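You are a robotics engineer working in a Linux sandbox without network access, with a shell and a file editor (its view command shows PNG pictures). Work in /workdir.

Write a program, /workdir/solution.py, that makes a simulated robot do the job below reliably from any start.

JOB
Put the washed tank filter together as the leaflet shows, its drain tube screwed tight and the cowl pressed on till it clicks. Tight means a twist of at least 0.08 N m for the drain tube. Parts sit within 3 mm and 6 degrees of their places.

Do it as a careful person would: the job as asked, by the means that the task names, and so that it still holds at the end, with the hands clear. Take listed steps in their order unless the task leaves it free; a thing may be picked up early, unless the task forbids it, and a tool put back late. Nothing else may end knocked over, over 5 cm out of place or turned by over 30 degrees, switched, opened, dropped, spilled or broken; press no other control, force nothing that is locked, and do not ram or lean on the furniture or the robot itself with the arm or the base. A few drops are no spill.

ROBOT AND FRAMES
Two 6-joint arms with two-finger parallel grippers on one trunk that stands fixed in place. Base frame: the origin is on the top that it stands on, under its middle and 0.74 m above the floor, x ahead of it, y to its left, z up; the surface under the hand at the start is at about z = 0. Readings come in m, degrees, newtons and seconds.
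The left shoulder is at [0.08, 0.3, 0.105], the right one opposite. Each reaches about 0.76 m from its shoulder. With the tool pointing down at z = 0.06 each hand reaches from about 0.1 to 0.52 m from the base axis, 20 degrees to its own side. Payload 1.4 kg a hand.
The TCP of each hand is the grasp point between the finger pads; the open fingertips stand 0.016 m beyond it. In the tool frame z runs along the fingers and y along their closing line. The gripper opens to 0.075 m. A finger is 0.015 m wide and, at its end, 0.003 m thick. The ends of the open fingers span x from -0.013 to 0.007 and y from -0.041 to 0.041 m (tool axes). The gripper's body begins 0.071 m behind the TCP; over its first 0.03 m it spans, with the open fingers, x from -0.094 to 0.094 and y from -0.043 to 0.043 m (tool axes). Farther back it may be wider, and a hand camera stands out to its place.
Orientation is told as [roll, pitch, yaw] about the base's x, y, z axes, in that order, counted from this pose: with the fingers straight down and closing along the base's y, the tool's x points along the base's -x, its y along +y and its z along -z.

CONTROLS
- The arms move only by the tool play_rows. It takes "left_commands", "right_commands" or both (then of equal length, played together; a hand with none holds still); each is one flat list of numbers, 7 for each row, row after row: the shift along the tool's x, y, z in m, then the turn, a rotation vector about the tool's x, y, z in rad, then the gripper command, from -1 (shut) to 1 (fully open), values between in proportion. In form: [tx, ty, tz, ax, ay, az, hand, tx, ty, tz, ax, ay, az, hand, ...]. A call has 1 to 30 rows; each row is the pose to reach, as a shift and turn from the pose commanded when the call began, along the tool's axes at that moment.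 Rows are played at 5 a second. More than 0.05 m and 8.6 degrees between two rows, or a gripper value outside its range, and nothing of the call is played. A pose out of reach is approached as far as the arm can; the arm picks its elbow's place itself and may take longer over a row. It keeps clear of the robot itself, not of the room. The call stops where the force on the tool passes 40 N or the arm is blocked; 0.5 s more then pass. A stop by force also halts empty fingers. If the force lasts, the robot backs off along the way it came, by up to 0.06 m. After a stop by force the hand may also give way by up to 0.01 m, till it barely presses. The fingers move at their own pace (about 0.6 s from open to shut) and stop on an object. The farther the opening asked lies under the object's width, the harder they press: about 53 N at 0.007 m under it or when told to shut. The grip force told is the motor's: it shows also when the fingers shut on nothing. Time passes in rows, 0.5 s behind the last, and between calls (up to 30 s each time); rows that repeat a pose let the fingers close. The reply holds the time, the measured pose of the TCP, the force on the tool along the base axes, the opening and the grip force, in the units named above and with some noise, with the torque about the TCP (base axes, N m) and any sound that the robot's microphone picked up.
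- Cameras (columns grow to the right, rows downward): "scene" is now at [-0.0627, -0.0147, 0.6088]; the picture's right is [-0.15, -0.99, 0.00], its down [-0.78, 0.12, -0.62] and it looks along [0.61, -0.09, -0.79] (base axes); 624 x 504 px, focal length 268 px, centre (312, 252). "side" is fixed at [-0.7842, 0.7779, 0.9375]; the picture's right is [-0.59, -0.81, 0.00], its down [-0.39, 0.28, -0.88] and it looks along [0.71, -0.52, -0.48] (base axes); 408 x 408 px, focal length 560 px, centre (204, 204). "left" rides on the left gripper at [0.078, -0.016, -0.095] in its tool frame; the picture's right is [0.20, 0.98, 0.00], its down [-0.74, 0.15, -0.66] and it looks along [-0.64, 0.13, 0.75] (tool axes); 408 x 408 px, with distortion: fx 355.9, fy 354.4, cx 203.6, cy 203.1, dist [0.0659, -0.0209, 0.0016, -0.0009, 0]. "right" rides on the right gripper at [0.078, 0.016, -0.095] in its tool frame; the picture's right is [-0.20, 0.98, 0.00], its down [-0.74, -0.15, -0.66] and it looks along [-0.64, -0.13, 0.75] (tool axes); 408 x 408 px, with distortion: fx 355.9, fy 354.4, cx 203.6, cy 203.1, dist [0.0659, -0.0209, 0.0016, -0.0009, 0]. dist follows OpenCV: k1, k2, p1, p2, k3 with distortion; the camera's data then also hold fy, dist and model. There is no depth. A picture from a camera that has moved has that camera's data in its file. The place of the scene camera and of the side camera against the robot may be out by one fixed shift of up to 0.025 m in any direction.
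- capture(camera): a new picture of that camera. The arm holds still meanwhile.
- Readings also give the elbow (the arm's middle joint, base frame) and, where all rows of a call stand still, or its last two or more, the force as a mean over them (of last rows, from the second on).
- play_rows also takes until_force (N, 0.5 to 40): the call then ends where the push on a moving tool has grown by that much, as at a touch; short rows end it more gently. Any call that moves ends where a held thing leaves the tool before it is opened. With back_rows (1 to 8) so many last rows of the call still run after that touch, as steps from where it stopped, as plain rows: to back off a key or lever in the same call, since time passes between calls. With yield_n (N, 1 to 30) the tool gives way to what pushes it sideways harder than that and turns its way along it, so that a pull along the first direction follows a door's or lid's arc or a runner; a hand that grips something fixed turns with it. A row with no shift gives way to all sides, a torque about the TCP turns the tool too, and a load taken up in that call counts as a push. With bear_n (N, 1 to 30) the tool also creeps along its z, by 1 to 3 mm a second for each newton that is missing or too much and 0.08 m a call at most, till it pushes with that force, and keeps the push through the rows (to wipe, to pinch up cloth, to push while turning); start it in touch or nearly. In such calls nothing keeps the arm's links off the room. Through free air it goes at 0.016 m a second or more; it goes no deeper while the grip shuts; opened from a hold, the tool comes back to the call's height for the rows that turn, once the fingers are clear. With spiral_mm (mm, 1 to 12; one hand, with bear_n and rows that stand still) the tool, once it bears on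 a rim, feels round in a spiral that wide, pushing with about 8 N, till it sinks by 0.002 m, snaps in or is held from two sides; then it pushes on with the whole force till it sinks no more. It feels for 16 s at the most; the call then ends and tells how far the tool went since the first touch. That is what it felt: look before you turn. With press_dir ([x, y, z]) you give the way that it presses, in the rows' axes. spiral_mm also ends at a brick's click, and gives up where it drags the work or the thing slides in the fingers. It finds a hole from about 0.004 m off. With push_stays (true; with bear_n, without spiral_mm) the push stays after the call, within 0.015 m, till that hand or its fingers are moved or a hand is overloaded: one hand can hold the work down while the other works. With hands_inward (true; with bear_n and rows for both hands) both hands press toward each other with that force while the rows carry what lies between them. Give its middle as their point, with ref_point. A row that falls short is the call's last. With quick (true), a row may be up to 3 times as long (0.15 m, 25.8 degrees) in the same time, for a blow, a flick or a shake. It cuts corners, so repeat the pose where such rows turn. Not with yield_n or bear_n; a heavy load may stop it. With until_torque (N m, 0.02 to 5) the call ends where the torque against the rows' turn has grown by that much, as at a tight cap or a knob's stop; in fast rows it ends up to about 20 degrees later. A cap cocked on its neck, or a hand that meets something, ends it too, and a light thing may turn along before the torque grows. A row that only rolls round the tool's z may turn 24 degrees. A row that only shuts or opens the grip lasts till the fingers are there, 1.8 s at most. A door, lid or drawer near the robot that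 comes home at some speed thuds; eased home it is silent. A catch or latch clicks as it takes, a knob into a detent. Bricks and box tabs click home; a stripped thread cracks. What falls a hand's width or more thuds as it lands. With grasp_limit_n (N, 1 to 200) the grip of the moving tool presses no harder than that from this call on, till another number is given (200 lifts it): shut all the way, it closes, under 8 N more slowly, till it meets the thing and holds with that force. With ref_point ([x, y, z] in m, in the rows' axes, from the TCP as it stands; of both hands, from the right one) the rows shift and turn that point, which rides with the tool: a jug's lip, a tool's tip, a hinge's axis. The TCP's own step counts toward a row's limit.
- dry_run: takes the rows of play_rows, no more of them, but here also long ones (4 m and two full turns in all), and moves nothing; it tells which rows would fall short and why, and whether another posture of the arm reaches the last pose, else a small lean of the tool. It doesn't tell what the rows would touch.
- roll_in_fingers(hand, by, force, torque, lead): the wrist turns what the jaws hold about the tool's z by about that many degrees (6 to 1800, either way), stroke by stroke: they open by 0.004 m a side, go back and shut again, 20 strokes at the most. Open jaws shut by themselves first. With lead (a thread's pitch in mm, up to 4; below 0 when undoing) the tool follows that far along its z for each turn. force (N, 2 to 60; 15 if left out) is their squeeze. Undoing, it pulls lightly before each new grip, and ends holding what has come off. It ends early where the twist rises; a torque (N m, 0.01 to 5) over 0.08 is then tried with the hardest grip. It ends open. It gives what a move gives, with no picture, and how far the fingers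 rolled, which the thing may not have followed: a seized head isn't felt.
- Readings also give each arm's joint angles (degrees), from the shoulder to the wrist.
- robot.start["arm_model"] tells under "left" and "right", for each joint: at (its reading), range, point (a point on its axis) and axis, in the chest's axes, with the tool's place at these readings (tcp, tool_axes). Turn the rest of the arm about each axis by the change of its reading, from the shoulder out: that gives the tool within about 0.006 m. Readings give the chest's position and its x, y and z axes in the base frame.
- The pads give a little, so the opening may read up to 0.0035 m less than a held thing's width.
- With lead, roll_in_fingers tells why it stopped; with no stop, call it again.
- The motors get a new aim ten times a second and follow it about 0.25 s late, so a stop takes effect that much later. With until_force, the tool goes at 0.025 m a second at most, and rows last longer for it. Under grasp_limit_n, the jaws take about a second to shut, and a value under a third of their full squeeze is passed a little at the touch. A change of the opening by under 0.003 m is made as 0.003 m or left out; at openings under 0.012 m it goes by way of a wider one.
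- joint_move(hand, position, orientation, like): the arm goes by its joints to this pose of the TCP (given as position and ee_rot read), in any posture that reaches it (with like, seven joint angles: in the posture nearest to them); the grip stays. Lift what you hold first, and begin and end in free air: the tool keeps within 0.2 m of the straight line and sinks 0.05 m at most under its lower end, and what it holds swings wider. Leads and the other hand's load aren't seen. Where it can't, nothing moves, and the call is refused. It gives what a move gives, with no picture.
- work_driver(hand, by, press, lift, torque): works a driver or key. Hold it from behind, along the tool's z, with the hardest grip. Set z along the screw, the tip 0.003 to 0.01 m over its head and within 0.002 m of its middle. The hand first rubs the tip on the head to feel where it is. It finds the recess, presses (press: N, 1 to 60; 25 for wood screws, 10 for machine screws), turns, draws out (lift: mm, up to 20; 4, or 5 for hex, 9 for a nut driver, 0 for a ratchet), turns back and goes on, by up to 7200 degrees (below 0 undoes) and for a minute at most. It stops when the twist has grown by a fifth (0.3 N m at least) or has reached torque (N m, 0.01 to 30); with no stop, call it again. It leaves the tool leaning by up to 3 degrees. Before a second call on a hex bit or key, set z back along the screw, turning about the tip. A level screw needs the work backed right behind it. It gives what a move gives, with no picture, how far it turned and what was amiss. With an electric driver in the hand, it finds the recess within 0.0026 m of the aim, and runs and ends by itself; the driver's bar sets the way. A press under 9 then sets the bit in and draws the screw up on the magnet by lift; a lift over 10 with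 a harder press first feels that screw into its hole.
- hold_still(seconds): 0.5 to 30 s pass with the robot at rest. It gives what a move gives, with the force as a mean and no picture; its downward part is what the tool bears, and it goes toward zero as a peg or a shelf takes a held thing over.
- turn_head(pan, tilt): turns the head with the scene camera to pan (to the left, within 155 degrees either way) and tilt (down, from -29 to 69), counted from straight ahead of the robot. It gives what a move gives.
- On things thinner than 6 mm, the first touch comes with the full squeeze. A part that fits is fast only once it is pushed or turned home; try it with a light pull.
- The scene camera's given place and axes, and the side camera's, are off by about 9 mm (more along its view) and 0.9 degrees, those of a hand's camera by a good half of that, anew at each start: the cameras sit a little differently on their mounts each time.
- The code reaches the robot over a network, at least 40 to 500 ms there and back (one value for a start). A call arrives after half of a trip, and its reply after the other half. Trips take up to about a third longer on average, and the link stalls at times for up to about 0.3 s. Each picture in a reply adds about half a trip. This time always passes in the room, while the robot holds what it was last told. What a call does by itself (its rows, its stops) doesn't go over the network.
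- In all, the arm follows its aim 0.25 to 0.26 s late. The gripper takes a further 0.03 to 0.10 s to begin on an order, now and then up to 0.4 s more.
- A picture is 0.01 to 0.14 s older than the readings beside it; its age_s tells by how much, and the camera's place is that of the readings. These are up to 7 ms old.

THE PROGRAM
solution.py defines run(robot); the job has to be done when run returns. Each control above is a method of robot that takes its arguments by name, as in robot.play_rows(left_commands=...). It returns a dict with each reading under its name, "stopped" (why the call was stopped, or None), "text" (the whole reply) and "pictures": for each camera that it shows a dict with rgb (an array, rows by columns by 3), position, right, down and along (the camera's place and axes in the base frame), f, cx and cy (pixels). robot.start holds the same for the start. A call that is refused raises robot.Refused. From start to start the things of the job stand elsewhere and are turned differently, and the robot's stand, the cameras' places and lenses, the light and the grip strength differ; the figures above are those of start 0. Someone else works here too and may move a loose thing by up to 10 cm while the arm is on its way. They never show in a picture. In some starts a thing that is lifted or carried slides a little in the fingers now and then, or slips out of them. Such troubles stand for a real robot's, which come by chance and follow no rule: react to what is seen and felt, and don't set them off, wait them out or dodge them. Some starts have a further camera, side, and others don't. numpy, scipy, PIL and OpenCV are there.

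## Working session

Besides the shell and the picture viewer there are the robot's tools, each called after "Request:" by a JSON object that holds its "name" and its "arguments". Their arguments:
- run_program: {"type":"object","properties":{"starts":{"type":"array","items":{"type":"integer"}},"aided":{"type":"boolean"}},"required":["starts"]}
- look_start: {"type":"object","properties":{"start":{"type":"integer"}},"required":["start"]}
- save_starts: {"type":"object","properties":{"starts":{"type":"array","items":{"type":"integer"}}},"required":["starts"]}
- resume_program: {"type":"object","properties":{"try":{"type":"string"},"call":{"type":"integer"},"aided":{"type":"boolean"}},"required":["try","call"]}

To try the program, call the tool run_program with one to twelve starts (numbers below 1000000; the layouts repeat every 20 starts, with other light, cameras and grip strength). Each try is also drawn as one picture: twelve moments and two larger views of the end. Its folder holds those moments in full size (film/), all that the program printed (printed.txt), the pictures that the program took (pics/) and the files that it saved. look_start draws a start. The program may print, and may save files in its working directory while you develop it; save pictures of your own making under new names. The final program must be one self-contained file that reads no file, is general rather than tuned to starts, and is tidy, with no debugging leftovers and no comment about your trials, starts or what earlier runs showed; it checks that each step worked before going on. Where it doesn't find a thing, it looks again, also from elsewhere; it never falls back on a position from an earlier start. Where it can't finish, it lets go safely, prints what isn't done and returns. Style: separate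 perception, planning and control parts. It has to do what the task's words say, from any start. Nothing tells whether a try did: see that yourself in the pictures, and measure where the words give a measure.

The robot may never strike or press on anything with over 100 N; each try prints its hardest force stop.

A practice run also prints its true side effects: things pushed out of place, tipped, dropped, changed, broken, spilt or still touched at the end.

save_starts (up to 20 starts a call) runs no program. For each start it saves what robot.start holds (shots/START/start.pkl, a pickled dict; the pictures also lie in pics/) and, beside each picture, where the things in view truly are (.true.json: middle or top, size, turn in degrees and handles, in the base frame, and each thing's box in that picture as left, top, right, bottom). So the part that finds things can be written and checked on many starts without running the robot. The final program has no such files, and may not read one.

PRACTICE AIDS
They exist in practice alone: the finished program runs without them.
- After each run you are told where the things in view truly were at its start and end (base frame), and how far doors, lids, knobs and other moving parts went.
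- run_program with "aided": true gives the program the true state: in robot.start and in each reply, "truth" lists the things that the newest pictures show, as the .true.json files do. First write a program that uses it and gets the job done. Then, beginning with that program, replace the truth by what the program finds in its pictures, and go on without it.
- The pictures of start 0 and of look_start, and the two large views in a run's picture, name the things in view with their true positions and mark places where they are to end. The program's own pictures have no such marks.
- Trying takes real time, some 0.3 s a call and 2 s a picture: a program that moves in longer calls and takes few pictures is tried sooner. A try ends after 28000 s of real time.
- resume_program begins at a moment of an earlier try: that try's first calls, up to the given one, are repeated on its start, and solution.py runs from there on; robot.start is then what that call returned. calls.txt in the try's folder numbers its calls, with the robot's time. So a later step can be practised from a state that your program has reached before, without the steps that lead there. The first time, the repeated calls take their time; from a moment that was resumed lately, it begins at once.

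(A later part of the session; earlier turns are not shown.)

```bash
cd /workdir && sed -n 266,302p src/3_perception.py; cat src/4_planning.py
```

```text
    def merit(sighting):
        return sighting.quality * sighting.count ** 0.25 * (1 - 0.004 * sighting.surprise)


# ======================================================================================
# Perception: one estimate of the arms' errors, the cameras' mounts and the things' places
# ======================================================================================

class Filter:
    """An iterated Kalman filter over named blocks. A frame_of maps rows of states to frames."""

    def __init__(self):
        self.mean, self.cov, self.blocks = np.zeros(0), np.zeros((0, 0)), {}

    def put(self, name, mean, cov):
        if name not in self.blocks:
            self.blocks[name] = slice(len(self.mean), len(self.mean) + len(mean))
            self.mean, self.cov = np.pad(self.mean, (0, len(mean))), np.pad(self.cov, (0, len(mean)))
        block = self.blocks[name]
        self.cov[block, :] = self.cov[:, block] = 0
        self.mean[block], self.cov[block, block] = mean, cov

    def get(self, name, states=None):
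        return (self.mean if states is None else states)[..., self.blocks[name]]

    def loosen(self, name, cov):
        self.cov[self.blocks[name], self.blocks[name]] += cov

    def rewrite(self, name, mean, slope):
        """Replaces a block by a function of the state with this value and slope."""
        change = np.eye(len(self.mean))
        change[self.blocks[name]] = slope
        self.mean[self.blocks[name]], self.cov = mean, change @ self.cov @ change.T

    def fade(self, name, keep, sigma):
        block = self.blocks[name]
        self.rewrite(name, keep * self.mean[block], keep[:, None] * np.eye(len(self.mean))[block])


# ======================================================================================
# Planning (all poses and joint angles are true ones, not readings)
# ======================================================================================

def block_skin(blocks, spacing):
    """Points on the faces of blocks."""
    points = []
    for corners in blocks.reshape(-1, 2, 2, 2, 3):
        counts = [int(np.linalg.norm(np.diff(corners, axis=k), axis=-1).max() / spacing) + 2 for k in range(3)]
        shares = [np.linspace([1, 0], [0, 1], count) for count in counts]
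        inner = np.zeros(counts, bool)
        inner[1:-1, 1:-1, 1:-1] = True
        points.append(np.einsum("ia,jb,kc,abcx->ijkx", *shares, corners)[~inner])
    return np.concatenate(points)


class Room:
    """How far one arm, with its fingers at some gap, stays from everything else.

    A part that is being handled is no obstacle; with carrying, it rides in the fingers. The arm is meant to come
    near the things named in near ("table" included), so the distances to them count several times.
    """

    PLENTY = 60 * MM
    TRAVEL_CLEARANCE = 20 * MM

    def __init__(self, world, hand, gap, handled=None, carrying=False, near=()):
        self.arm, self.near = world.arms[hand], near
        fingers, body = gripper_blocks(hand, gap)
        self.points = np.concatenate([block_skin(fingers, 14 * MM), block_skin(body, 22 * MM)])
        if carrying:
            self.points = np.concatenate([self.points, apply(world.local(handled), PARTS[handled].skin)])
        self.things = {name: world.frame(name) for name in world.carriers if name != handled}
        other = other_hand(hand)
        middles, radii = arm_balls(world.arms[other], world.true_joints(other))
        blocks = apply(world.tool(other), np.concatenate(gripper_blocks(other, world.gaps[other])))
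        post = np.concatenate([np.linspace(low, high, 4, endpoint=False) for low, high in zip(HEAD_POST, HEAD_POST[1:])])
        self.balls = np.concatenate([middles, blocks.mean(1), post])
        self.radii = np.r_[radii, np.linalg.norm(np.ptp(blocks, axis=1), axis=1) / 2, 0.06, np.full(len(post) - 1, 0.035)]
        self.back = max((self._far_edge(name, world.frame(name)) for name in world.carried(None)), default=0.5)

    @staticmethod
    def _far_edge(name, frame):
        """The leaflet stands behind the work, so the room is taken to end there."""
        return apply(frame, PARTS[name].skin)[:, 0].max() + 10 * MM if name in PARTS else frame[0, 3] + 0.12

    def _weight(self, name):
        return 4 if name in self.near else 1

    def clearance(self, joints):
        """The least distance at each posture."""
        flat = joints.reshape(-1, 6)
        batches = np.array_split(flat, len(flat) // 300 + 1)
        return np.concatenate([self._clearance(batch) for batch in batches]).reshape(joints.shape[:-1])

    def _clearance(self, joints):
        own, own_radii = arm_balls(self.arm, joints)
        points = np.concatenate([apply(self.arm.forward(joints), self.points), own[:, 4:]], 1)
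        radii = np.r_[np.zeros(len(self.points)), own_radii[4:]]
        x, y, z = np.moveaxis(points, -1, 0)
        behind = 0.94 * (self.back + 0.35 * z - x) + 30 * MM
        beside = np.maximum(0.42 - np.abs(y), z - 0.1)
        free = np.minimum(np.minimum(behind, beside) - radii, np.minimum((z - radii) * self._weight("table"), self.PLENTY))
        for name, frame in self.things.items():
            reach = (0.15 if name in ("board", "tube") else 0.1) + self.PLENTY
            close = (x - frame[0, 3]) ** 2 + (y - frame[1, 3]) ** 2 + (z - frame[2, 3]) ** 2 < (reach + radii) ** 2
            local = apply(inverse(frame), points[close])
            for shape in THINGS[name].shapes:
                weight = max(self._weight(name), self._weight("table") if isinstance(shape, Slab) else 1)
                free[close] = np.minimum(free[close], (shape.distance(local) - radii[close.nonzero()[1]]) * weight)
        coarse = np.r_[0:len(self.points):7, len(self.points):points.shape[1]]
        robot = np.linalg.norm(points[:, coarse, None] - self.balls, axis=-1) - self.radii - radii[coarse, None]
        itself = np.linalg.norm(points[:, :len(self.points):7, None] - own[:, None, :6], axis=-1) - own_radii[:6]
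        return np.minimum.reduce([free.min(1), robot.min((1, 2)), itself.min((1, 2)) + 10 * MM])

    def route(self, start, goal):
        """Postures to pass through, on straight lines between joint angles, ending with the goal."""
        rng = np.random.default_rng(0)
        ends = self.clearance(np.array([start, goal]))
        options = [[goal]]
        for count, scatter in ((1, 0.15), (1, 0.3), (2, 0.2), (2, 0.4)):
            for _ in range(60):
                shares = np.sort(rng.random(count))[:, None]
                vias = start + shares * (goal - start) + rng.normal([0, -0.6, -0.3, 0, 0, 0], 1, (count, 6)) * scatter
                if self.arm.margin(vias).min() > 4 * DEG:
                    options.append([*vias, goal])
        paths = [self._sampled([start, *option]) for option in options]
        spots = [self.arm.forward(path)[:, :3, 3] for path in paths]
        runs = [np.r_[0, np.cumsum(np.linalg.norm(np.diff(spot, axis=0), axis=1))] for spot in spots]
        order = np.argsort([run[-1] + 0.002 * len(run) + 0.03 * len(option) for run, option in zip(runs, options)])
        for wanted in (self.TRAVEL_CLEARANCE, self.TRAVEL_CLEARANCE / 2):
            for i in order:
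                need = np.minimum(wanted, np.minimum(ends[0] + 0.1 * runs[i], ends[1] + 0.1 * (runs[i][-1] - runs[i])) - MM)
                if all((self.clearance(paths[i][k::3]) >= need[k::3]).all() for k in (1, 0, 2)):
                    return options[i]
        raise StepFailed("there is no clear way for the arm")

    @staticmethod
    def _sampled(postures):
        legs = [np.linspace(a, b, int(np.abs(b - a).max() / (2 * DEG)) + 2) for a, b in zip(postures, postures[1:])]
        return np.concatenate(legs)

    def appraise(self, frames, enough=14 * MM):
        """For rows of tool poses (options, stations): a cost for each option, infinite if it can't be done."""
        joints, margin = self.arm.solve(frames)
        margin, cost = margin.min(-1), np.full(len(frames), np.inf)
        fit = (margin > 4 * DEG) & (np.abs(np.diff(joints, axis=1)).max((1, 2), initial=0) < 60 * DEG)
        if fit.any():
            free = self.clearance(joints[fit]).min(-1)
            wrist = (joints[fit, 0, 4] / (45 * DEG)) ** 2 + (joints[fit, 0, 5] / (90 * DEG)) ** 2
            cramped = 8 * ramp(free, enough, 0) ** 2 + 2 * ramp(margin[fit], 14 * DEG, 4 * DEG) ** 2
            cost[fit] = np.where(free > 1.5 * MM, wrist + cramped, np.inf)
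        return cost


# Where the fingertips take a part (mm over its foot), its width there, the grip (N), the tool's angles to the part's
# axis with the best first, and how far (mm) beside the axis the hold is.
Hold = namedtuple("Hold", "height width force tilts aside", defaults=[0])
HOLDS = {
    "upright": {
        "seal": [Hold(4.5, 13, 14, (15, 5, 25, 35, 45), side) for side in (22.3, -22.3)],
        "mesh": [Hold(32, 58, 20, (12, 2, 22, 32, 45, 60)), Hold(48, 58, 20, (12, 22, 32, 45, 60))],
        "basket": [Hold(43.5, 58, 20, (12, 2, 22, 32, 45, 55))],
        "tube": [Hold(101, 30, 35, (22, 12, 32, 45, 60))],
        "cowl": [Hold(6, 34, 35, (15, 5, 25, 35, 45))],
    },
    "lying": {
        "seal": [Hold(5, 58, 10, (60, 70, 50))],
        "mesh": [Hold(45, 58, 20, (60, 70, 50, 80))],
        "basket": [Hold(46, 58, 20, (60, 70, 50, 80)), Hold(25, 49, 20, (60, 70, 50, 80))],
        "tube": [Hold(110, 30, 35, (60, 70, 50, 80, 90, 100, 110))],
        "cowl": [Hold(10, 34, 35, (60, 70, 50, 80))],
    },
    "inverted": {
        "seal": [],
        "mesh": [Hold(35, 58, 20, (135, 125, 145))],
        "basket": [Hold(25, 49, 20, (135, 125, 145))],
        "tube": [],
        "cowl": [Hold(12, 34, 35, (135, 125, 145))],
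    },
}
KNURL = Hold(106, 30, 15, (12, 22, 32))
SEAL_TOP = Hold(20, 40, 0, (0, 6, 12))

Grasp = namedtuple("Grasp", "cost hand tool width force opening")
NO_GRASP = Grasp(np.inf, None, None, 0, 0, 0)
# Where a part is let go, and the openings that its foot enters on the way down, from the top.
Seat = namedtuple("Seat", "frame mouths")

SPIN_STEP = 8 * DEG
SPINS = pose(rotation=about(2, np.arange(45) * SPIN_STEP))
APPROACH = 55 * MM
LIFT = 35 * MM
HOVER = 22 * MM


def backed(frames, distance):
    return frames @ pose([0, 0, -distance])


def holding_pose(hold, tilt, beyond=0.0):
    """The tool in the part's frame, with the fingertips some way beyond the part's axis."""
    return backed(pose([0, hold.aside * MM, hold.height * MM], about(1, -tilt * DEG) @ FINGERS_DOWN), FINGERTIP - beyond)


def reach_cost(world, hand, frame):
    return 4 * np.linalg.norm(world.arms[hand].base[:2] - frame[:2, 3])


def stack_of(world):
    return ["sump", *world.carried("sump")]


def seat_of(world, name):
    def level(thing, height):
        return pose(apply(world.frame(thing), UP * height * MM), world.frame("sump")[:3, :3])

    rest, *mouths = {"seal": [("sump", 26.5), ("sump", 28)],
                     "mesh": [("sump", 20.5), ("sump", 28)],
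                     "basket": [("sump", 50), ("mesh", 70)],
                     "tube": [("sump", 20.5), ("basket", 51), ("basket", 3), ("sump", 28)],
                     "cowl": [("tube", 127), ("tube", 138)]}[name]
    return Seat(level(*rest), [level(*mouth) for mouth in mouths])


def placing_costs(world, hand, name, in_hand, opening, seat):
    """For each spin of the part about its axis: the cost of lowering it onto a seat and leaving it there."""
    depth = seat.mouths[0][2, 3] - seat.frame[2, 3] if seat.mouths else 0
    tools = seat.frame @ SPINS @ inverse(in_hand)
    stations = np.stack([tools, raised(tools, depth / 2), raised(tools, depth + HOVER), backed(tools, APPROACH)], 1)
    room = Room(world, hand, opening, name, near=stack_of(world) if seat.mouths else ["table"])
    return room.appraise(stations, enough=20 * MM)


def plan_grasp(world, name, frame, seats, failed=()):
    """The best hand and hold to pick a part at a frame and bring it to one of the seats, and that seat.

    Grasps like those that failed before cost more.
    """
    stance, options = stance_of(frame), [(NO_GRASP, None)]
    for hand in HANDS:
        for rank, hold in enumerate(HOLDS[stance][name]):
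            opening = min(FULL_GAP, (hold.width + (14 if hold.aside else 18)) * MM)
            room = Room(world, hand, opening, name, near=["table", *(stack_of(world) if world.carriers[name] else [])])
            for place, tilt in enumerate(hold.tilts):
                tool = holding_pose(hold, tilt, 0 if stance == "upright" else 7 * MM)
                at = frame @ SPINS @ tool
                picking = room.appraise(np.stack([at, backed(at, APPROACH / 2), backed(at, APPROACH), raised(at, LIFT)], 1))
                for other, tried in failed:
                    picking += 3 * (other == hand) * (np.linalg.norm(difference(at, tried)[:, 3:], axis=1) < 25 * DEG)
                for seat in seats if np.isfinite(picking.min()) else ():
                    cost = picking.min() + placing_costs(world, hand, name, inverse(tool), opening, seat).min()
                    cost += 0.35 * place + 1.5 * rank + reach_cost(world, hand, seat.frame)
                    grasp = Grasp(cost, hand, SPINS[picking.argmin()] @ tool, hold.width * MM, hold.force, opening)
                    options.append((grasp, seat))
    return min(options, key=lambda option: option[0].cost)


def free_spots(world, name, count):
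    """Level spots with room around them for a part, the nearest to it and to the middle of the table first."""
    spots, radius = grid((0.28, 0), 0.3, 20 * MM), max(PARTS[name].height / 2, PARTS[name].radius) + 10 * MM
    spots = spots[(spots[:, 0] > 0.14) & (spots[:, 0] < world.frame("board")[0, 3] + 0.06)]
    rims = world.support(spots[:, None] + radius * SPINS[::3, :3, 0])
    spots = (spots + np.outer(rims[:, 0], UP))[np.ptp(rims, axis=1) == 0]
    room = np.min([shape.distance(apply(inverse(world.frame(other)), spots + 15 * MM * UP)) - radius
                   for other in world.carriers if other != name
                   for shape in THINGS[other].shapes if not isinstance(shape, Slab)], 0)
    cost = np.linalg.norm(spots - world.frame(name)[:3, 3], axis=1) + np.linalg.norm(spots - [0.28, -0.03, 0], axis=1)
    cost, chosen = cost + 0.5 * ramp(room, 70 * MM, 0) ** 2 + 10 * (room < 10 * MM), []
    for _ in range(count):
        chosen.append(spots[cost.argmin()])
        cost = cost + 5 * (np.linalg.norm(spots - chosen[-1], axis=1) < 60 * MM)
    return chosen


def resting_seats(name, stance, spot):
    headings = np.arange(8) * 45 * DEG if stance == "lying" else [0.0]
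    return [Seat(frame, []) for frame in pose(spot, about(2, headings)) @ resting_body(name, stance)]


def plan_next_move(world, name, failed):
    """A grasp and a seat for a part: its own seat, or else a rest from which that is easier to get to."""
    frame, home = world.frame(name), seat_of(world, name)
    direct = plan_grasp(world, name, frame, [home], failed)
    if direct[0].cost < 12 or (np.isfinite(direct[0].cost) and stance_of(frame) == "upright"):
        return direct
    options = [(direct[0].cost, direct)]
    for spot in free_spots(world, name, 2):
        for stance in ("upright", "lying")[name == "tube":2 - (name == "seal")]:
            for seat in resting_seats(name, stance, spot):
                move = plan_grasp(world, name, frame, [seat], failed)
                if np.isfinite(move[0].cost):
                    onward = plan_grasp(world, name, seat.frame, [home])[0].cost
                    if stance_of(frame) == "inverted":
                        onward = min(onward, 40)
                    options.append((move[0].cost / 2 + onward + 4, move))
    cost, move = min(options, key=lambda option: option[0])
    if not np.isfinite(cost):
        raise StepFailed(f"no hand can take the {name} where it is and bring it to its place")
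    return move


def plan_rest(world, name, opening):
    """Where a held part can be put down out of the way."""
    seats = [seat for spot in free_spots(world, name, 4) for stance in ("upright", "lying")[name == "tube":]
             for seat in resting_seats(name, stance, spot)]
    costs = [placing_costs(world, world.holder(name), name, world.local(name), opening, seat).min() for seat in seats]
    if not np.isfinite(min(costs)):
        raise StepFailed(f"there is no place to put the {name} down")
    return seats[np.argmin(np.add(costs, [3 * (stance_of(seat.frame) == "lying") for seat in seats]))]


def plan_tamping(world, across):
    """A hand, and its pose in the sump's frame with both fingertips on the seal, across an earlier pose if given."""
    options = []
    for hand in HANDS:
        room = Room(world, hand, SEAL_TOP.width * MM, "seal", near=["sump"])
        for place, tilt in enumerate(SEAL_TOP.tilts):
            tools = SPINS @ holding_pose(SEAL_TOP, tilt)
            at = world.frame("sump") @ tools
            cost = room.appraise(np.stack([at, raised(at, APPROACH)], 1)) + place + reach_cost(world, hand, at[0])
            cost += 0 if across is None else 3 * (tools[:, :3, 1] @ across[:3, 1]) ** 2
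            options.append((cost.min(), hand, tools[cost.argmin()]))
    cost, hand, tool = min(options, key=lambda option: option[0])
    if not np.isfinite(cost):
        raise StepFailed("no hand can press on the seal")
    return hand, tool


def plan_strokes(world, axis, opening):
    """A hand for screwing the tube in, its pose about the axis in the middle of a stroke, and the stroke's angle."""
    options = []
    for hand in HANDS:
        room = Room(world, hand, opening, "tube", near=stack_of(world))
        for place, tilt in enumerate(KNURL.tilts):
            tools = SPINS @ holding_pose(KNURL, tilt, 4 * MM)
            costs = room.appraise(np.stack([axis @ tools, raised(axis @ tools, -8 * MM)], 1))
            for half in (7, 5, 3):
                cost = np.mean([np.roll(costs, step) for step in range(-half, half + 1)], 0)
                cost += 0.35 * place + 10 / half + reach_cost(world, hand, axis)
                options.append((cost.min(), hand, tools[cost.argmin()], 2 * half * SPIN_STEP))
    cost, *strokes = min(options, key=lambda option: option[0])
    if not np.isfinite(cost):
        raise StepFailed("no hand can turn the tube")
    return strokes


def plan_view(world, hand, spot, distance, bearing=0.0):
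    """A tool pose from which the hand's camera has a spot above its fingers, seen from about this bearing."""
    arm, mount = world.arms[hand], CAMERA_MOUNTS[hand]
    ahead = np.arctan2(*(spot - arm.base)[1::-1])
    choices = np.meshgrid(np.arange(-90, 91, 15) * DEG, np.arange(-20, 41, 10) * DEG, [0.8, 1, 1.2, 1.5])
    swings, tilts, ranges = (choice.ravel() for choice in choices)
    rotations = about(2, ahead + swings) @ about(1, -tilts) @ FINGERS_DOWN
    sight = apply(mount, np.outer(ranges * distance, unit(np.array([0, -0.22, 1]))))
    tools = pose(spot - np.einsum("nij,nj->ni", rotations, sight), rotations)
    cost = Room(world, hand, world.gaps[hand]).appraise(tools[:, None], enough=Room.PLENTY)
    cost += 3 * (swings - bearing) ** 2 + 4 * (tilts + 0.1) ** 2 + 8 * (ranges - 1) ** 2
    if not np.isfinite(cost.min()):
        raise StepFailed("the hand's camera can't be brought there")
    return tools[cost.argmin()]


def parking_pose(world, hand):
    """Drawn back on the arm's own side, clear of the work and of the scene camera's view."""
    base = world.arms[hand].base
    heading = about(2, np.sign(base[1]) * 12 * DEG)
    return pose(base * [1, 1, 0] + heading @ [0.2, 0, 0.19], heading @ about(1, -25 * DEG) @ FINGERS_DOWN)
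```

```bash
cd /workdir && cat src/5_control.py src/6_job.py dev/hooks.py
```

```text
# ======================================================================================
# Control
# ======================================================================================

class Arm:
    """Moves one soft arm so that its tool truly gets where it should."""

    ROW_SHIFT, ROW_TURN = 28 * MM, 7 * DEG
    FRICTION, SCATTER = 0.25 * DEG, 0.14 * DEG
    STIFFNESS = np.array([78, 78, 78, 20, 20, 20])

    def __init__(self, robot, world, hand):
        self.robot, self.world, self.hand = robot, world, hand
        self.kinematics = world.arms[hand]
        self.grip, self.pinch, self.reply = 1.0, None, robot.start
        self._lose_aim()

    @property
    def tool(self):
        return self.world.tool(self.hand)

    @property
    def gap(self):
        return self.world.gaps[self.hand]

    @property
    def fingertips(self):
        return apply(self.tool, [0, 0, FINGERTIP])

    @property
    def twist(self):
        """The torque with which something resists a clockwise turn of the tool about the vertical."""
        return self.reply[self.hand + "_wrist_torque"][2]

    def _lose_aim(self):
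        """The aim is the reading at which the arm would rest without friction or contact."""
        self.aim, self.aim_doubt = self.world.joints[self.hand].copy(), (2 * self.FRICTION) ** 2

    def _learn_aim(self, moved):
        self.aim_doubt += (0.04 * DEG) ** 2 + (0.005 * moved) ** 2
        gain = self.aim_doubt / (self.aim_doubt + self.SCATTER ** 2)
        self.aim = self.aim + gain * (self.world.joints[self.hand] - self.aim)
        self.aim_doubt *= 1 - gain

    def _play(self, aims, grips=None, **options):
        """Plays aims as rows. True if the call ran to its end."""
        grips = [self.grip] * len(aims) if grips is None else grips
        steps = inverse(self.kinematics.forward(self.aim)) @ self.kinematics.forward(np.array(aims))
        rows = np.c_[difference(steps, np.eye(4)), grips]
        self.reply = self.robot.play_rows(**{self.hand + "_commands": rows.ravel().tolist()}, **options)
        self.world.read(self.reply)
        self.aim, self.grip, stopped = np.array(aims[-1]), grips[-1], self.reply["stopped"] or ""
        if stopped:
            self._lose_aim()
        if self.pinch is not None and ("left the tool" in stopped or self.gap < self.pinch - 6 * MM):
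            self.pinch = None
            raise StepFailed("the part slipped out of the fingers")
        return not stopped

    def _aims(self, postures):
        """The readings at which the arm truly has these postures."""
        world, hand = self.world, self.hand
        turning = np.diff([world.true_joints(hand)[0], *(posture[0] for posture in postures)])
        slack, aims = world.slack[hand], []
        for posture, change in zip(postures, turning):
            slack = np.clip(slack + change / (0.02 * DEG), -1, 1)
            reading = posture - world.joint_error(hand, posture, slack)
            aims.append(posture - world.joint_error(hand, reading, slack))
        return np.array(aims)

    def _follow(self, postures, free=True, push=0.0, **options):
        """Passes through true postures. Each joint is led by its friction, and twice that just before the end.

        A free move must not be stopped; one in contact tells whether it ran to its end.
        """
        start, aims = self.world.joints[self.hand], self._aims(postures)
        leads = np.clip(np.diff([start, *aims], axis=0) * len(aims) / (0.08 * DEG), -1, 1) * self.FRICTION
        rows = self._loaded(np.array([*(aims + leads)[:-1], aims[-1] + 2 * leads[-1], aims[-1]]), push)
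        arrived = all(self._play(rows[i:i + 30], **options) for i in range(0, len(rows), 30))
        if free and not arrived:
            raise StepFailed(f"the {self.hand} arm was {self.reply['stopped']}")
        if free:
            self._learn_aim(np.linalg.norm(aims[-1] - start))
        return arrived

    def _posture(self, goal):
        joints, margin = self.kinematics.solve(goal)
        if np.min(margin) < -3 * DEG:
            raise StepFailed("a pose is out of the arm's reach")
        return joints

    def travel(self, goal):
        """Goes to a pose by a clear way."""
        world, load = self.world, self.world.carried(self.hand)
        room = Room(world, self.hand, self.gap, *load, carrying=bool(load))
        for posture in room.route(world.true_joints(self.hand), self._posture(goal)):
            start = world.true_joints(self.hand)
            frames = self.kinematics.forward(np.linspace(start, posture, 21))
            pace = np.abs(np.linalg.norm(difference(frames[1:], frames[:-1]).reshape(-1, 2, 3), axis=-1))
            count = int(20 * (pace / [self.ROW_SHIFT, self.ROW_TURN]).max()) + 2
            shares = np.r_[np.arange(count - 1) + 0.6, count - 1] / (count - 1)
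            self._follow(start + np.outer(shares, posture - start))

    def move(self, goal, step=8 * MM, free=True):
        """Goes straight to a pose."""
        change = difference(goal, self.tool)
        count = int(max(np.linalg.norm(change[:3]) / step, np.linalg.norm(change[3:]) / (4 * DEG))) + 1
        self._follow(self._posture(between(self.tool, goal, np.arange(1, count + 1) / count)), free)

    def move_within_reach(self, goal):
        """Goes straight towards a pose, as far as the joints allow."""
        way = between(self.tool, goal, np.linspace(0, 1, 9))
        margins = self.kinematics.solve(way)[1]
        self.move(way[np.cumprod(margins >= min(margins[0], 2 * DEG)).sum() - 1])

    def settle(self, goal, point=(0, 0, FINGERTIP), across=0.45 * MM, along=1.2 * MM):
        """Nudges the tool against its joints' friction until a point that rides with it is in place."""
        for _ in range(8):
            miss = apply(goal, point) - apply(self.tool, point)
            swing = np.linalg.norm(difference(goal, self.tool)[3:])
            if np.hypot(*miss[:2]) < across and abs(miss[2]) < along and swing < 1.2 * DEG:
                return
            self.move(goal)

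    def _loaded(self, aims, force):
        """The aims with which the arm bears down with this force where it is held at the given ones."""
        tips = self.kinematics.forward(aims[:, None] + 1e-6 * np.eye(7, 6, -1))[..., 2, :] @ [0, 0, FINGERTIP, 1]
        return aims - np.reshape(force, (-1, 1)) * (tips[:, 1:] - tips[:, :1]) / 1e-6 / self.STIFFNESS

    def press(self, goal, force):
        """Bears down on a pose with about this force, then takes the load off. Tells whether something clicked."""
        loaded = self._loaded(self._aims([self._posture(goal)]), force)[0]
        self._play([*np.linspace(self.aim, loaded, int(force / 3) + 4)[1:], loaded, loaded, loaded])
        heard = self.reply.get("heard") or ""
        self._play(np.linspace(self.aim, self.world.joints[self.hand], 4)[1:])
        self.world.shake(self.hand)
        return "snap" in heard or "click" in heard

    def swing(self, axis, tool, start, end, push=None, **options):
        """Takes a tool pose, given in a frame, from one angle about that frame's z axis to another.

        With a push the tool is in contact; then the result tells whether the turn ran to its end.
        """
        angles = np.linspace(start, end, int(abs(end - start) / (7 * DEG)) + 2)[1:]
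        postures = self._posture(axis @ pose(rotation=about(2, angles)) @ tool)
        return self._follow(postures, push is None, push or 0.0, **options)

    def open(self, gap):
        self.pinch = None
        self._play([self.aim] * 2, [2 * min(gap, FULL_GAP) / FULL_GAP - 1] * 2)

    def grasp(self, width, force):
        """Shuts the fingers and checks that they meet something of this width."""
        self.pinch = None
        self._play([self.aim] * 3, [-1.0] * 3, grasp_limit_n=force)
        if abs(self.gap + 1 * MM - width) > 4 * MM:
            raise StepFailed(f"the fingers shut to {self.gap / MM:.0f} mm on a part of {width / MM:.0f} mm")
        self.pinch = self.gap


# ======================================================================================
# The job
# ======================================================================================

class Job:
    def __init__(self, robot):
        self.robot = robot
        self.world = World(robot.start)
        self.eyes = Eyes(self.world)
        self.arms = {hand: Arm(robot, self.world, hand) for hand in HANDS}
        self.sighted = set()
        self.picture = None

    def look(self, camera):
        data = self.robot.capture(camera=camera)["pictures"][camera]
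        self.picture = self.eyes.open(camera, data)
        return self.eyes.follow(self.picture)

    def take_stock(self):
        world, start = self.world, self.robot.start
        for hand in HANDS:
            self.eyes.calibrate(hand, start["pictures"][hand])
        picture = self.eyes.open("scene", start["pictures"]["scene"])
        for name in THINGS:
            if name in PARTS:
                self.eyes.find(picture, name, ("upright", "lying") if name == "tube" else ("upright",),
                               world.frame("board")[:2, 3], (0.12, 0.12))
            else:
                self.eyes.find(picture, name)
        for hand in HANDS:
            self.park(hand)

    def park(self, hand):
        goal = parking_pose(self.world, hand)
        if np.linalg.norm(difference(goal, self.arms[hand].tool)[:3]) > 40 * MM:
            self.arms[hand].travel(goal)

    def use(self, hand):
        """Clears the other arm away; the first time, the hand finds its bearings from a safe height."""
        self.park(HANDS[1 - HANDS.index(hand)])
        if hand not in self.sighted:
            self.sighted.add(hand)
            for name in ("sump", "board") if hand == "left" else ("board", "sump"):
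                self.arms[hand].travel(plan_view(self.world, hand, self.world.frame(name)[:3, 3] + 0.02 * UP, 0.27))
                self.look(hand)
        return self.arms[hand]

    def seat(self, name):
        """Where a part ends, and how far over that it first meets what is already there."""
        world = self.world
        sump = world.frame("sump")
        if name == "seal":
            return sump @ pose([0, 0, 0.024]), 4 * MM
        if name == "mesh":
            return sump @ pose([0, 0, 0.020]), 8 * MM
        if name == "basket":
            return world.frame("mesh") @ pose([0, 0, 0.029]), 41 * MM
        if name == "tube":
            return sump @ pose([0, 0, 0.022]), 78 * MM
        return world.frame("tube") @ pose([0, 0, 0.127]), 11 * MM

    def pick(self, name):
        world = self.world
        grasp = plan_grasp(world, name, *self.seat(name))
        arm = self.use(grasp.hand)
        arm.open(grasp.opening)
        arm.travel(backed(world.frame(name) @ grasp.tool, APPROACH))
        self.look(arm.hand)
        arm.move(backed(world.frame(name) @ grasp.tool, 14 * MM))
        self.look(arm.hand)
        arm.move(world.frame(name) @ grasp.tool, step=4 * MM)
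        arm.settle(world.frame(name) @ grasp.tool, across=0.8 * MM)
        self.look(arm.hand)
        arm.shut(grasp.force)
        world.hand_over(name, arm.hand)
        world.filter.loosen(name, spread([1, 1, 1], [1, 1, 1]))
        self.look(arm.hand)
        arm.move(raised(arm.tool, LIFT))
        world.filter.loosen(name, spread([1, 0.3, 1], [0.5, 2, 0.5]))
        self.look(arm.hand)
        return arm, grasp

    def put(self, name, arm, grasp):
        world = self.world
        seat, depth = self.seat(name)
        spin = SPINS[seating_costs(world, arm.hand, name, world.local(name), grasp.opening, seat, depth).argmin()]

        def goal(height):
            return self.seat(name)[0] @ pose([0, 0, height]) @ spin @ inverse(world.local(name))

        arm.travel(goal(depth + HOVER))
        self.look(arm.hand)
        arm.move(goal(depth + 4 * MM), step=5 * MM)
        self.look(arm.hand)
        arm.settle(goal(depth + 3 * MM), world.local(name)[:3, 3], along=1.5 * MM)
        self.look(arm.hand)
        arm.settle(goal(depth + 2 * MM), world.local(name)[:3, 3], along=1.5 * MM)
        arm.move(goal(-2 * MM), step=3 * MM, until_force=6)
        world.filter.loosen(name, spread([1, 0.3, 1], [0.5, 2, 0.5]))
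        self.look(arm.hand)
        world.hand_over(name, None)
        arm.open(grasp.opening)
        world.filter.loosen(name, spread([1, 1, 6], [2, 2, 0]))
        arm.move(backed(arm.tool, APPROACH))
        self.look(arm.hand)


def run(robot):
    job = Job(robot)
    job.take_stock()
    for name in ("seal", "mesh", "basket"):
        job.put(name, *job.pick(name))
    job.park("left")
    job.park("right")


# ---------------- development hooks (not part of the final program) ----------------
import pickle, time, copy
np.set_printoptions(precision=2, suppress=True, linewidth=200)
DBG = dict(draw=[], quiet=False)


def _wrap(cls, name):
    def deco(f):
        orig = getattr(cls, name)
        setattr(cls, name, lambda self, *a, **k: f(orig, self, *a, **k))
    return deco


def thing_name(thing):
    return next((n for n, t in THINGS.items() if t is thing), 'fingers')


def _note(self, s, kind):
    if s is not None:
        o = self.in_view(self.outline(s.frame, self.others), s.frame)
        if len(o.points):
            px, nm = self.picture.draw(o, s.frame)
            DBG['draw'].append((thing_name(self.thing), kind, s, px, self.picture.agreement(px[None], nm[None])[0]))
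    return s


@_wrap(Matcher, 'track')
def _(orig, self, *a, **k): return _note(self, orig(self, *a, **k), 't')


@_wrap(Matcher, 'search')
def _(orig, self, *a, **k): return _note(self, orig(self, *a, **k), 'S')


@_wrap(Eyes, '_track')
def _(orig, self, picture, name, placed):
    n = len(DBG['draw']); DBG['last'] = None
    out = orig(self, picture, name, placed)
    new = DBG['draw'][n:]
    keep = [d for d in new if d[2] is DBG['last']]
    if keep and keep[0] is not new[0]: keep = [(keep[0][0] + '!(%.2f)' % new[0][2].quality,) + keep[0][1:]]
    DBG['draw'][n:] = keep
    return out


@_wrap(Eyes, '_accept')
def _(orig, self, f, s):
    DBG['last'] = s
    return orig(self, f, s)


def overlay(picture, k=1.5, crop=None):
    im = (np.clip(picture.rgb[:, :, ::-1] * 200, 0, 255) * (0.6 + 0.4 * picture.free[..., None])).astype(np.uint8)
    im = cv2.resize(im, None, fx=k, fy=k, interpolation=cv2.INTER_CUBIC)
    text = []
    for name, kind, s, px, ag in DBG['draw']:
        ok = s.quality > Eyes.GOOD and s.surprise < 60
        for (u, v), a in zip(px, ag):
            cv2.circle(im, (int(((u + .5) * k - .5) * 16), int(((v + .5) * k - .5) * 16)), 13, (0, 0, 255) if not ok else (0, 255, 0) if a > .4 else (255, 0, 255), -1, cv2.LINE_AA, 4)
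        text.append('%s%s q%.2f n%d s%.0f' % (name, '*' if kind == 'S' else '', s.quality, s.count, s.surprise))
    if crop is not None: im = im[int(crop[1] * k):int(crop[3] * k), int(crop[0] * k):int(crop[2] * k)].copy()
    for i, t in enumerate(text): cv2.putText(im, t, (4, im.shape[0] - 6 - 14 * i), 0, .45, (0, 255, 255), 1, cv2.LINE_AA)
    DBG['draw'] = []
    return im, ' | '.join(text)


def fmt(frame, ref=None):
    f = frame if ref is None else inverse(ref) @ frame
    return '%s axis %s' % (f[:3, 3] * 1e3, f[:2, 2] / DEG if f[2, 2] > .7 else f[:3, 2])


def freeze(w):
    d = copy.deepcopy(vars(w)); d['filter'] = vars(d['filter']); d['arms'] = {h: vars(a) for h, a in d['arms'].items()}
    return d


def thaw(d):
    def make(cls, v): o = cls.__new__(cls); o.__dict__.update(v); return o
    d = copy.deepcopy(d); d['filter'] = make(Filter, d['filter']); d['arms'] = {h: make(Kinematics, a) for h, a in d['arms'].items()}
    return make(World, d)


LOG = dict(calls=[], looks=0, n=0)


class Spy:
    def __init__(s, robot): s._r = robot; s.start = robot.start; s.Refused = robot.Refused
    def __getattr__(s, name):
        def call(**k):
            r = getattr(s._r, name)(**k); LOG['n'] += 1
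            LOG['calls'].append((name, k, {a: b for a, b in r.items() if a != 'pictures'}))
            if name == 'capture': LOG['pic'] = r['pictures'][k['camera']]
            elif r.get('stopped') or name not in ('play_rows',) or 'bear_n' in k or 'heard' in r:
                print('   #%d %s %s ->' % (LOG['n'], name, {a: b for a, b in k.items() if 'commands' not in a}), r.get('stopped'), '|', ' / '.join(l for l in r['text'].split('\n') if not re.match(r'(left|right)_(pos|ee|ft|wrist|finger|grip|joint|elbow)|(left|right) joints|clock|chest|head|stopped', l))[:600])
            return r
        return call


@_wrap(Job, '__init__')
def _(orig, self, robot):
    LOG['job'] = self; orig(self, Spy(robot))


@_wrap(Job, 'look')
def _(orig, self, camera):
    w = self.world; a = w.tool(camera) if camera in HANDS else None; DBG['draw'] = []; before = freeze(w)
    out = orig(self, camera); LOG['looks'] += 1
    im, tx = overlay(self.picture, 1.5 if camera in HANDS else 1.2); cv2.imwrite('v%03d_%s.jpg' % (LOG['n'], camera), im, [1, 92])
    pickle.dump((before, camera, LOG['pic']), open('w%03d.pkl' % LOG['n'], 'wb'))
    print('  #%d look %s corr %s: %s' % (LOG['n'], camera, None if a is None else difference(w.tool(camera), a)[:3] * 1e3, tx))
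    for n in PARTS:
        if n in w.holders and 'sump' in w.holders and (w.holders[n] or np.linalg.norm(w.frame(n)[:2, 3] - w.frame('sump')[:2, 3]) < .03) and (n in out or w.holders[n]):
            print('       %s on sump %s' % (n, fmt(w.frame(n), w.frame('sump'))), ('in hand ' + fmt(w.local(n))) if w.holders[n] else '')
    return out


@_wrap(Arm, '_play')
def _(orig, self, aims, grips=None, **k):
    q0, a0 = self.world.joints[self.hand].copy(), self.aim.copy()
    out = orig(self, aims, grips, **k)
    LOG.setdefault('plays', []).append(dict(hand=self.hand, q0=q0, a0=a0, aims=np.array(aims), q1=self.world.joints[self.hand].copy(), ok=out, k=k, held=self.world.held(self.hand), n=LOG['n']))
    if LOG.get('pressing'):
        r = self.reply; print('     pressed: tip', apply(inverse(self.world.frame('sump')) @ self.tool, [0, 0, FINGERTIP]) * 1e3, 'F', r.get(self.hand + '_mean force'), r[self.hand + '_ft_force'], 'T', r[self.hand + '_wrist_torque'], 'lag', (self.aim - self.world.joints[self.hand]) / DEG)
    return out


def _trace(name):
    @_wrap(Arm, name)
    def _(orig, self, *a, **k):
        LOG['depth'] = LOG.get('depth', 0) + 1; n0 = LOG['n']; LOG['pressing'] = name == 'press'
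        try: out = orig(self, *a, **k)
        finally: LOG['depth'] -= 1
        if not LOG['depth']:
            r, h = self.reply, self.hand; g = a[0] if a and np.shape(a[0]) == (4, 4) else None
            print('  #%d %s %s(%d) -> %s' % (LOG['n'], h, name, LOG['n'] - n0, out), 'at', self.tool[:3, 3] * 1e3, '' if g is None else 'miss %s' % (difference(self.tool, g) * np.r_[[1e3] * 3, [1 / DEG] * 3]),
                  'F', r[h + '_ft_force'], 'gap %.1f' % (self.gap * 1e3), r[h + '_grip_force'])
        return out


for _n in ('travel', 'move', 'settle', 'open', 'shut', 'press', 'swing'): _trace(_n)
_plan_grasp = plan_grasp


def plan_grasp(world, name, *a, **k):
    t = time.time(); g = _plan_grasp(world, name, *a, **k); T = world.frame(name) @ g.tool
    print('GRASP', name, g.hand, 'tilt %.0f' % (np.arccos(-g.tool[2, 2]) / DEG), 'h %.0f' % (apply(g.tool, [0, 0, FINGERTIP])[2] * 1e3), 'q', world.arms[g.hand].solve(T)[0] / DEG, '%.1fs' % (time.time() - t))
    return g


def checkpoint(job, tag=''):
    arms = {h: {k: v for k, v in vars(a).items() if k not in ('robot', 'world', 'kinematics', 'reply')} for h, a in job.arms.items()}
    rest = {k: v for k, v in vars(job).items() if isinstance(v, (set, list, tuple, int, float, str, bool))}
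    pickle.dump((freeze(job.world), arms, rest), open('ck%03d.pkl' % LOG['n'], 'wb')); print('CHECKPOINT', LOG['n'], tag)


def resume(robot, run, n):
    import glob
    w, arms, rest = pickle.load(open(glob.glob('/workdir/runs/%s*/ck%03d.pkl' % (run, n))[0], 'rb'))
    job = Job.__new__(Job); job.robot = Spy(robot); job.world = thaw(w); job.eyes = Eyes(job.world); vars(job).update(rest); LOG['n'] = n; LOG['job'] = job
    LOG['calls'] = [None] * n
    job.world.read(robot.start); job.arms = {h: Arm(job.robot, job.world, h) for h in HANDS}
    for h in HANDS: vars(job.arms[h]).update(arms[h])
    return job


_run = run


def run(robot):
    try: _run(robot)
    finally:
        pickle.dump({k: v for k, v in LOG.items() if k in ('calls', 'plays')}, open('log.pkl', 'wb'))
```

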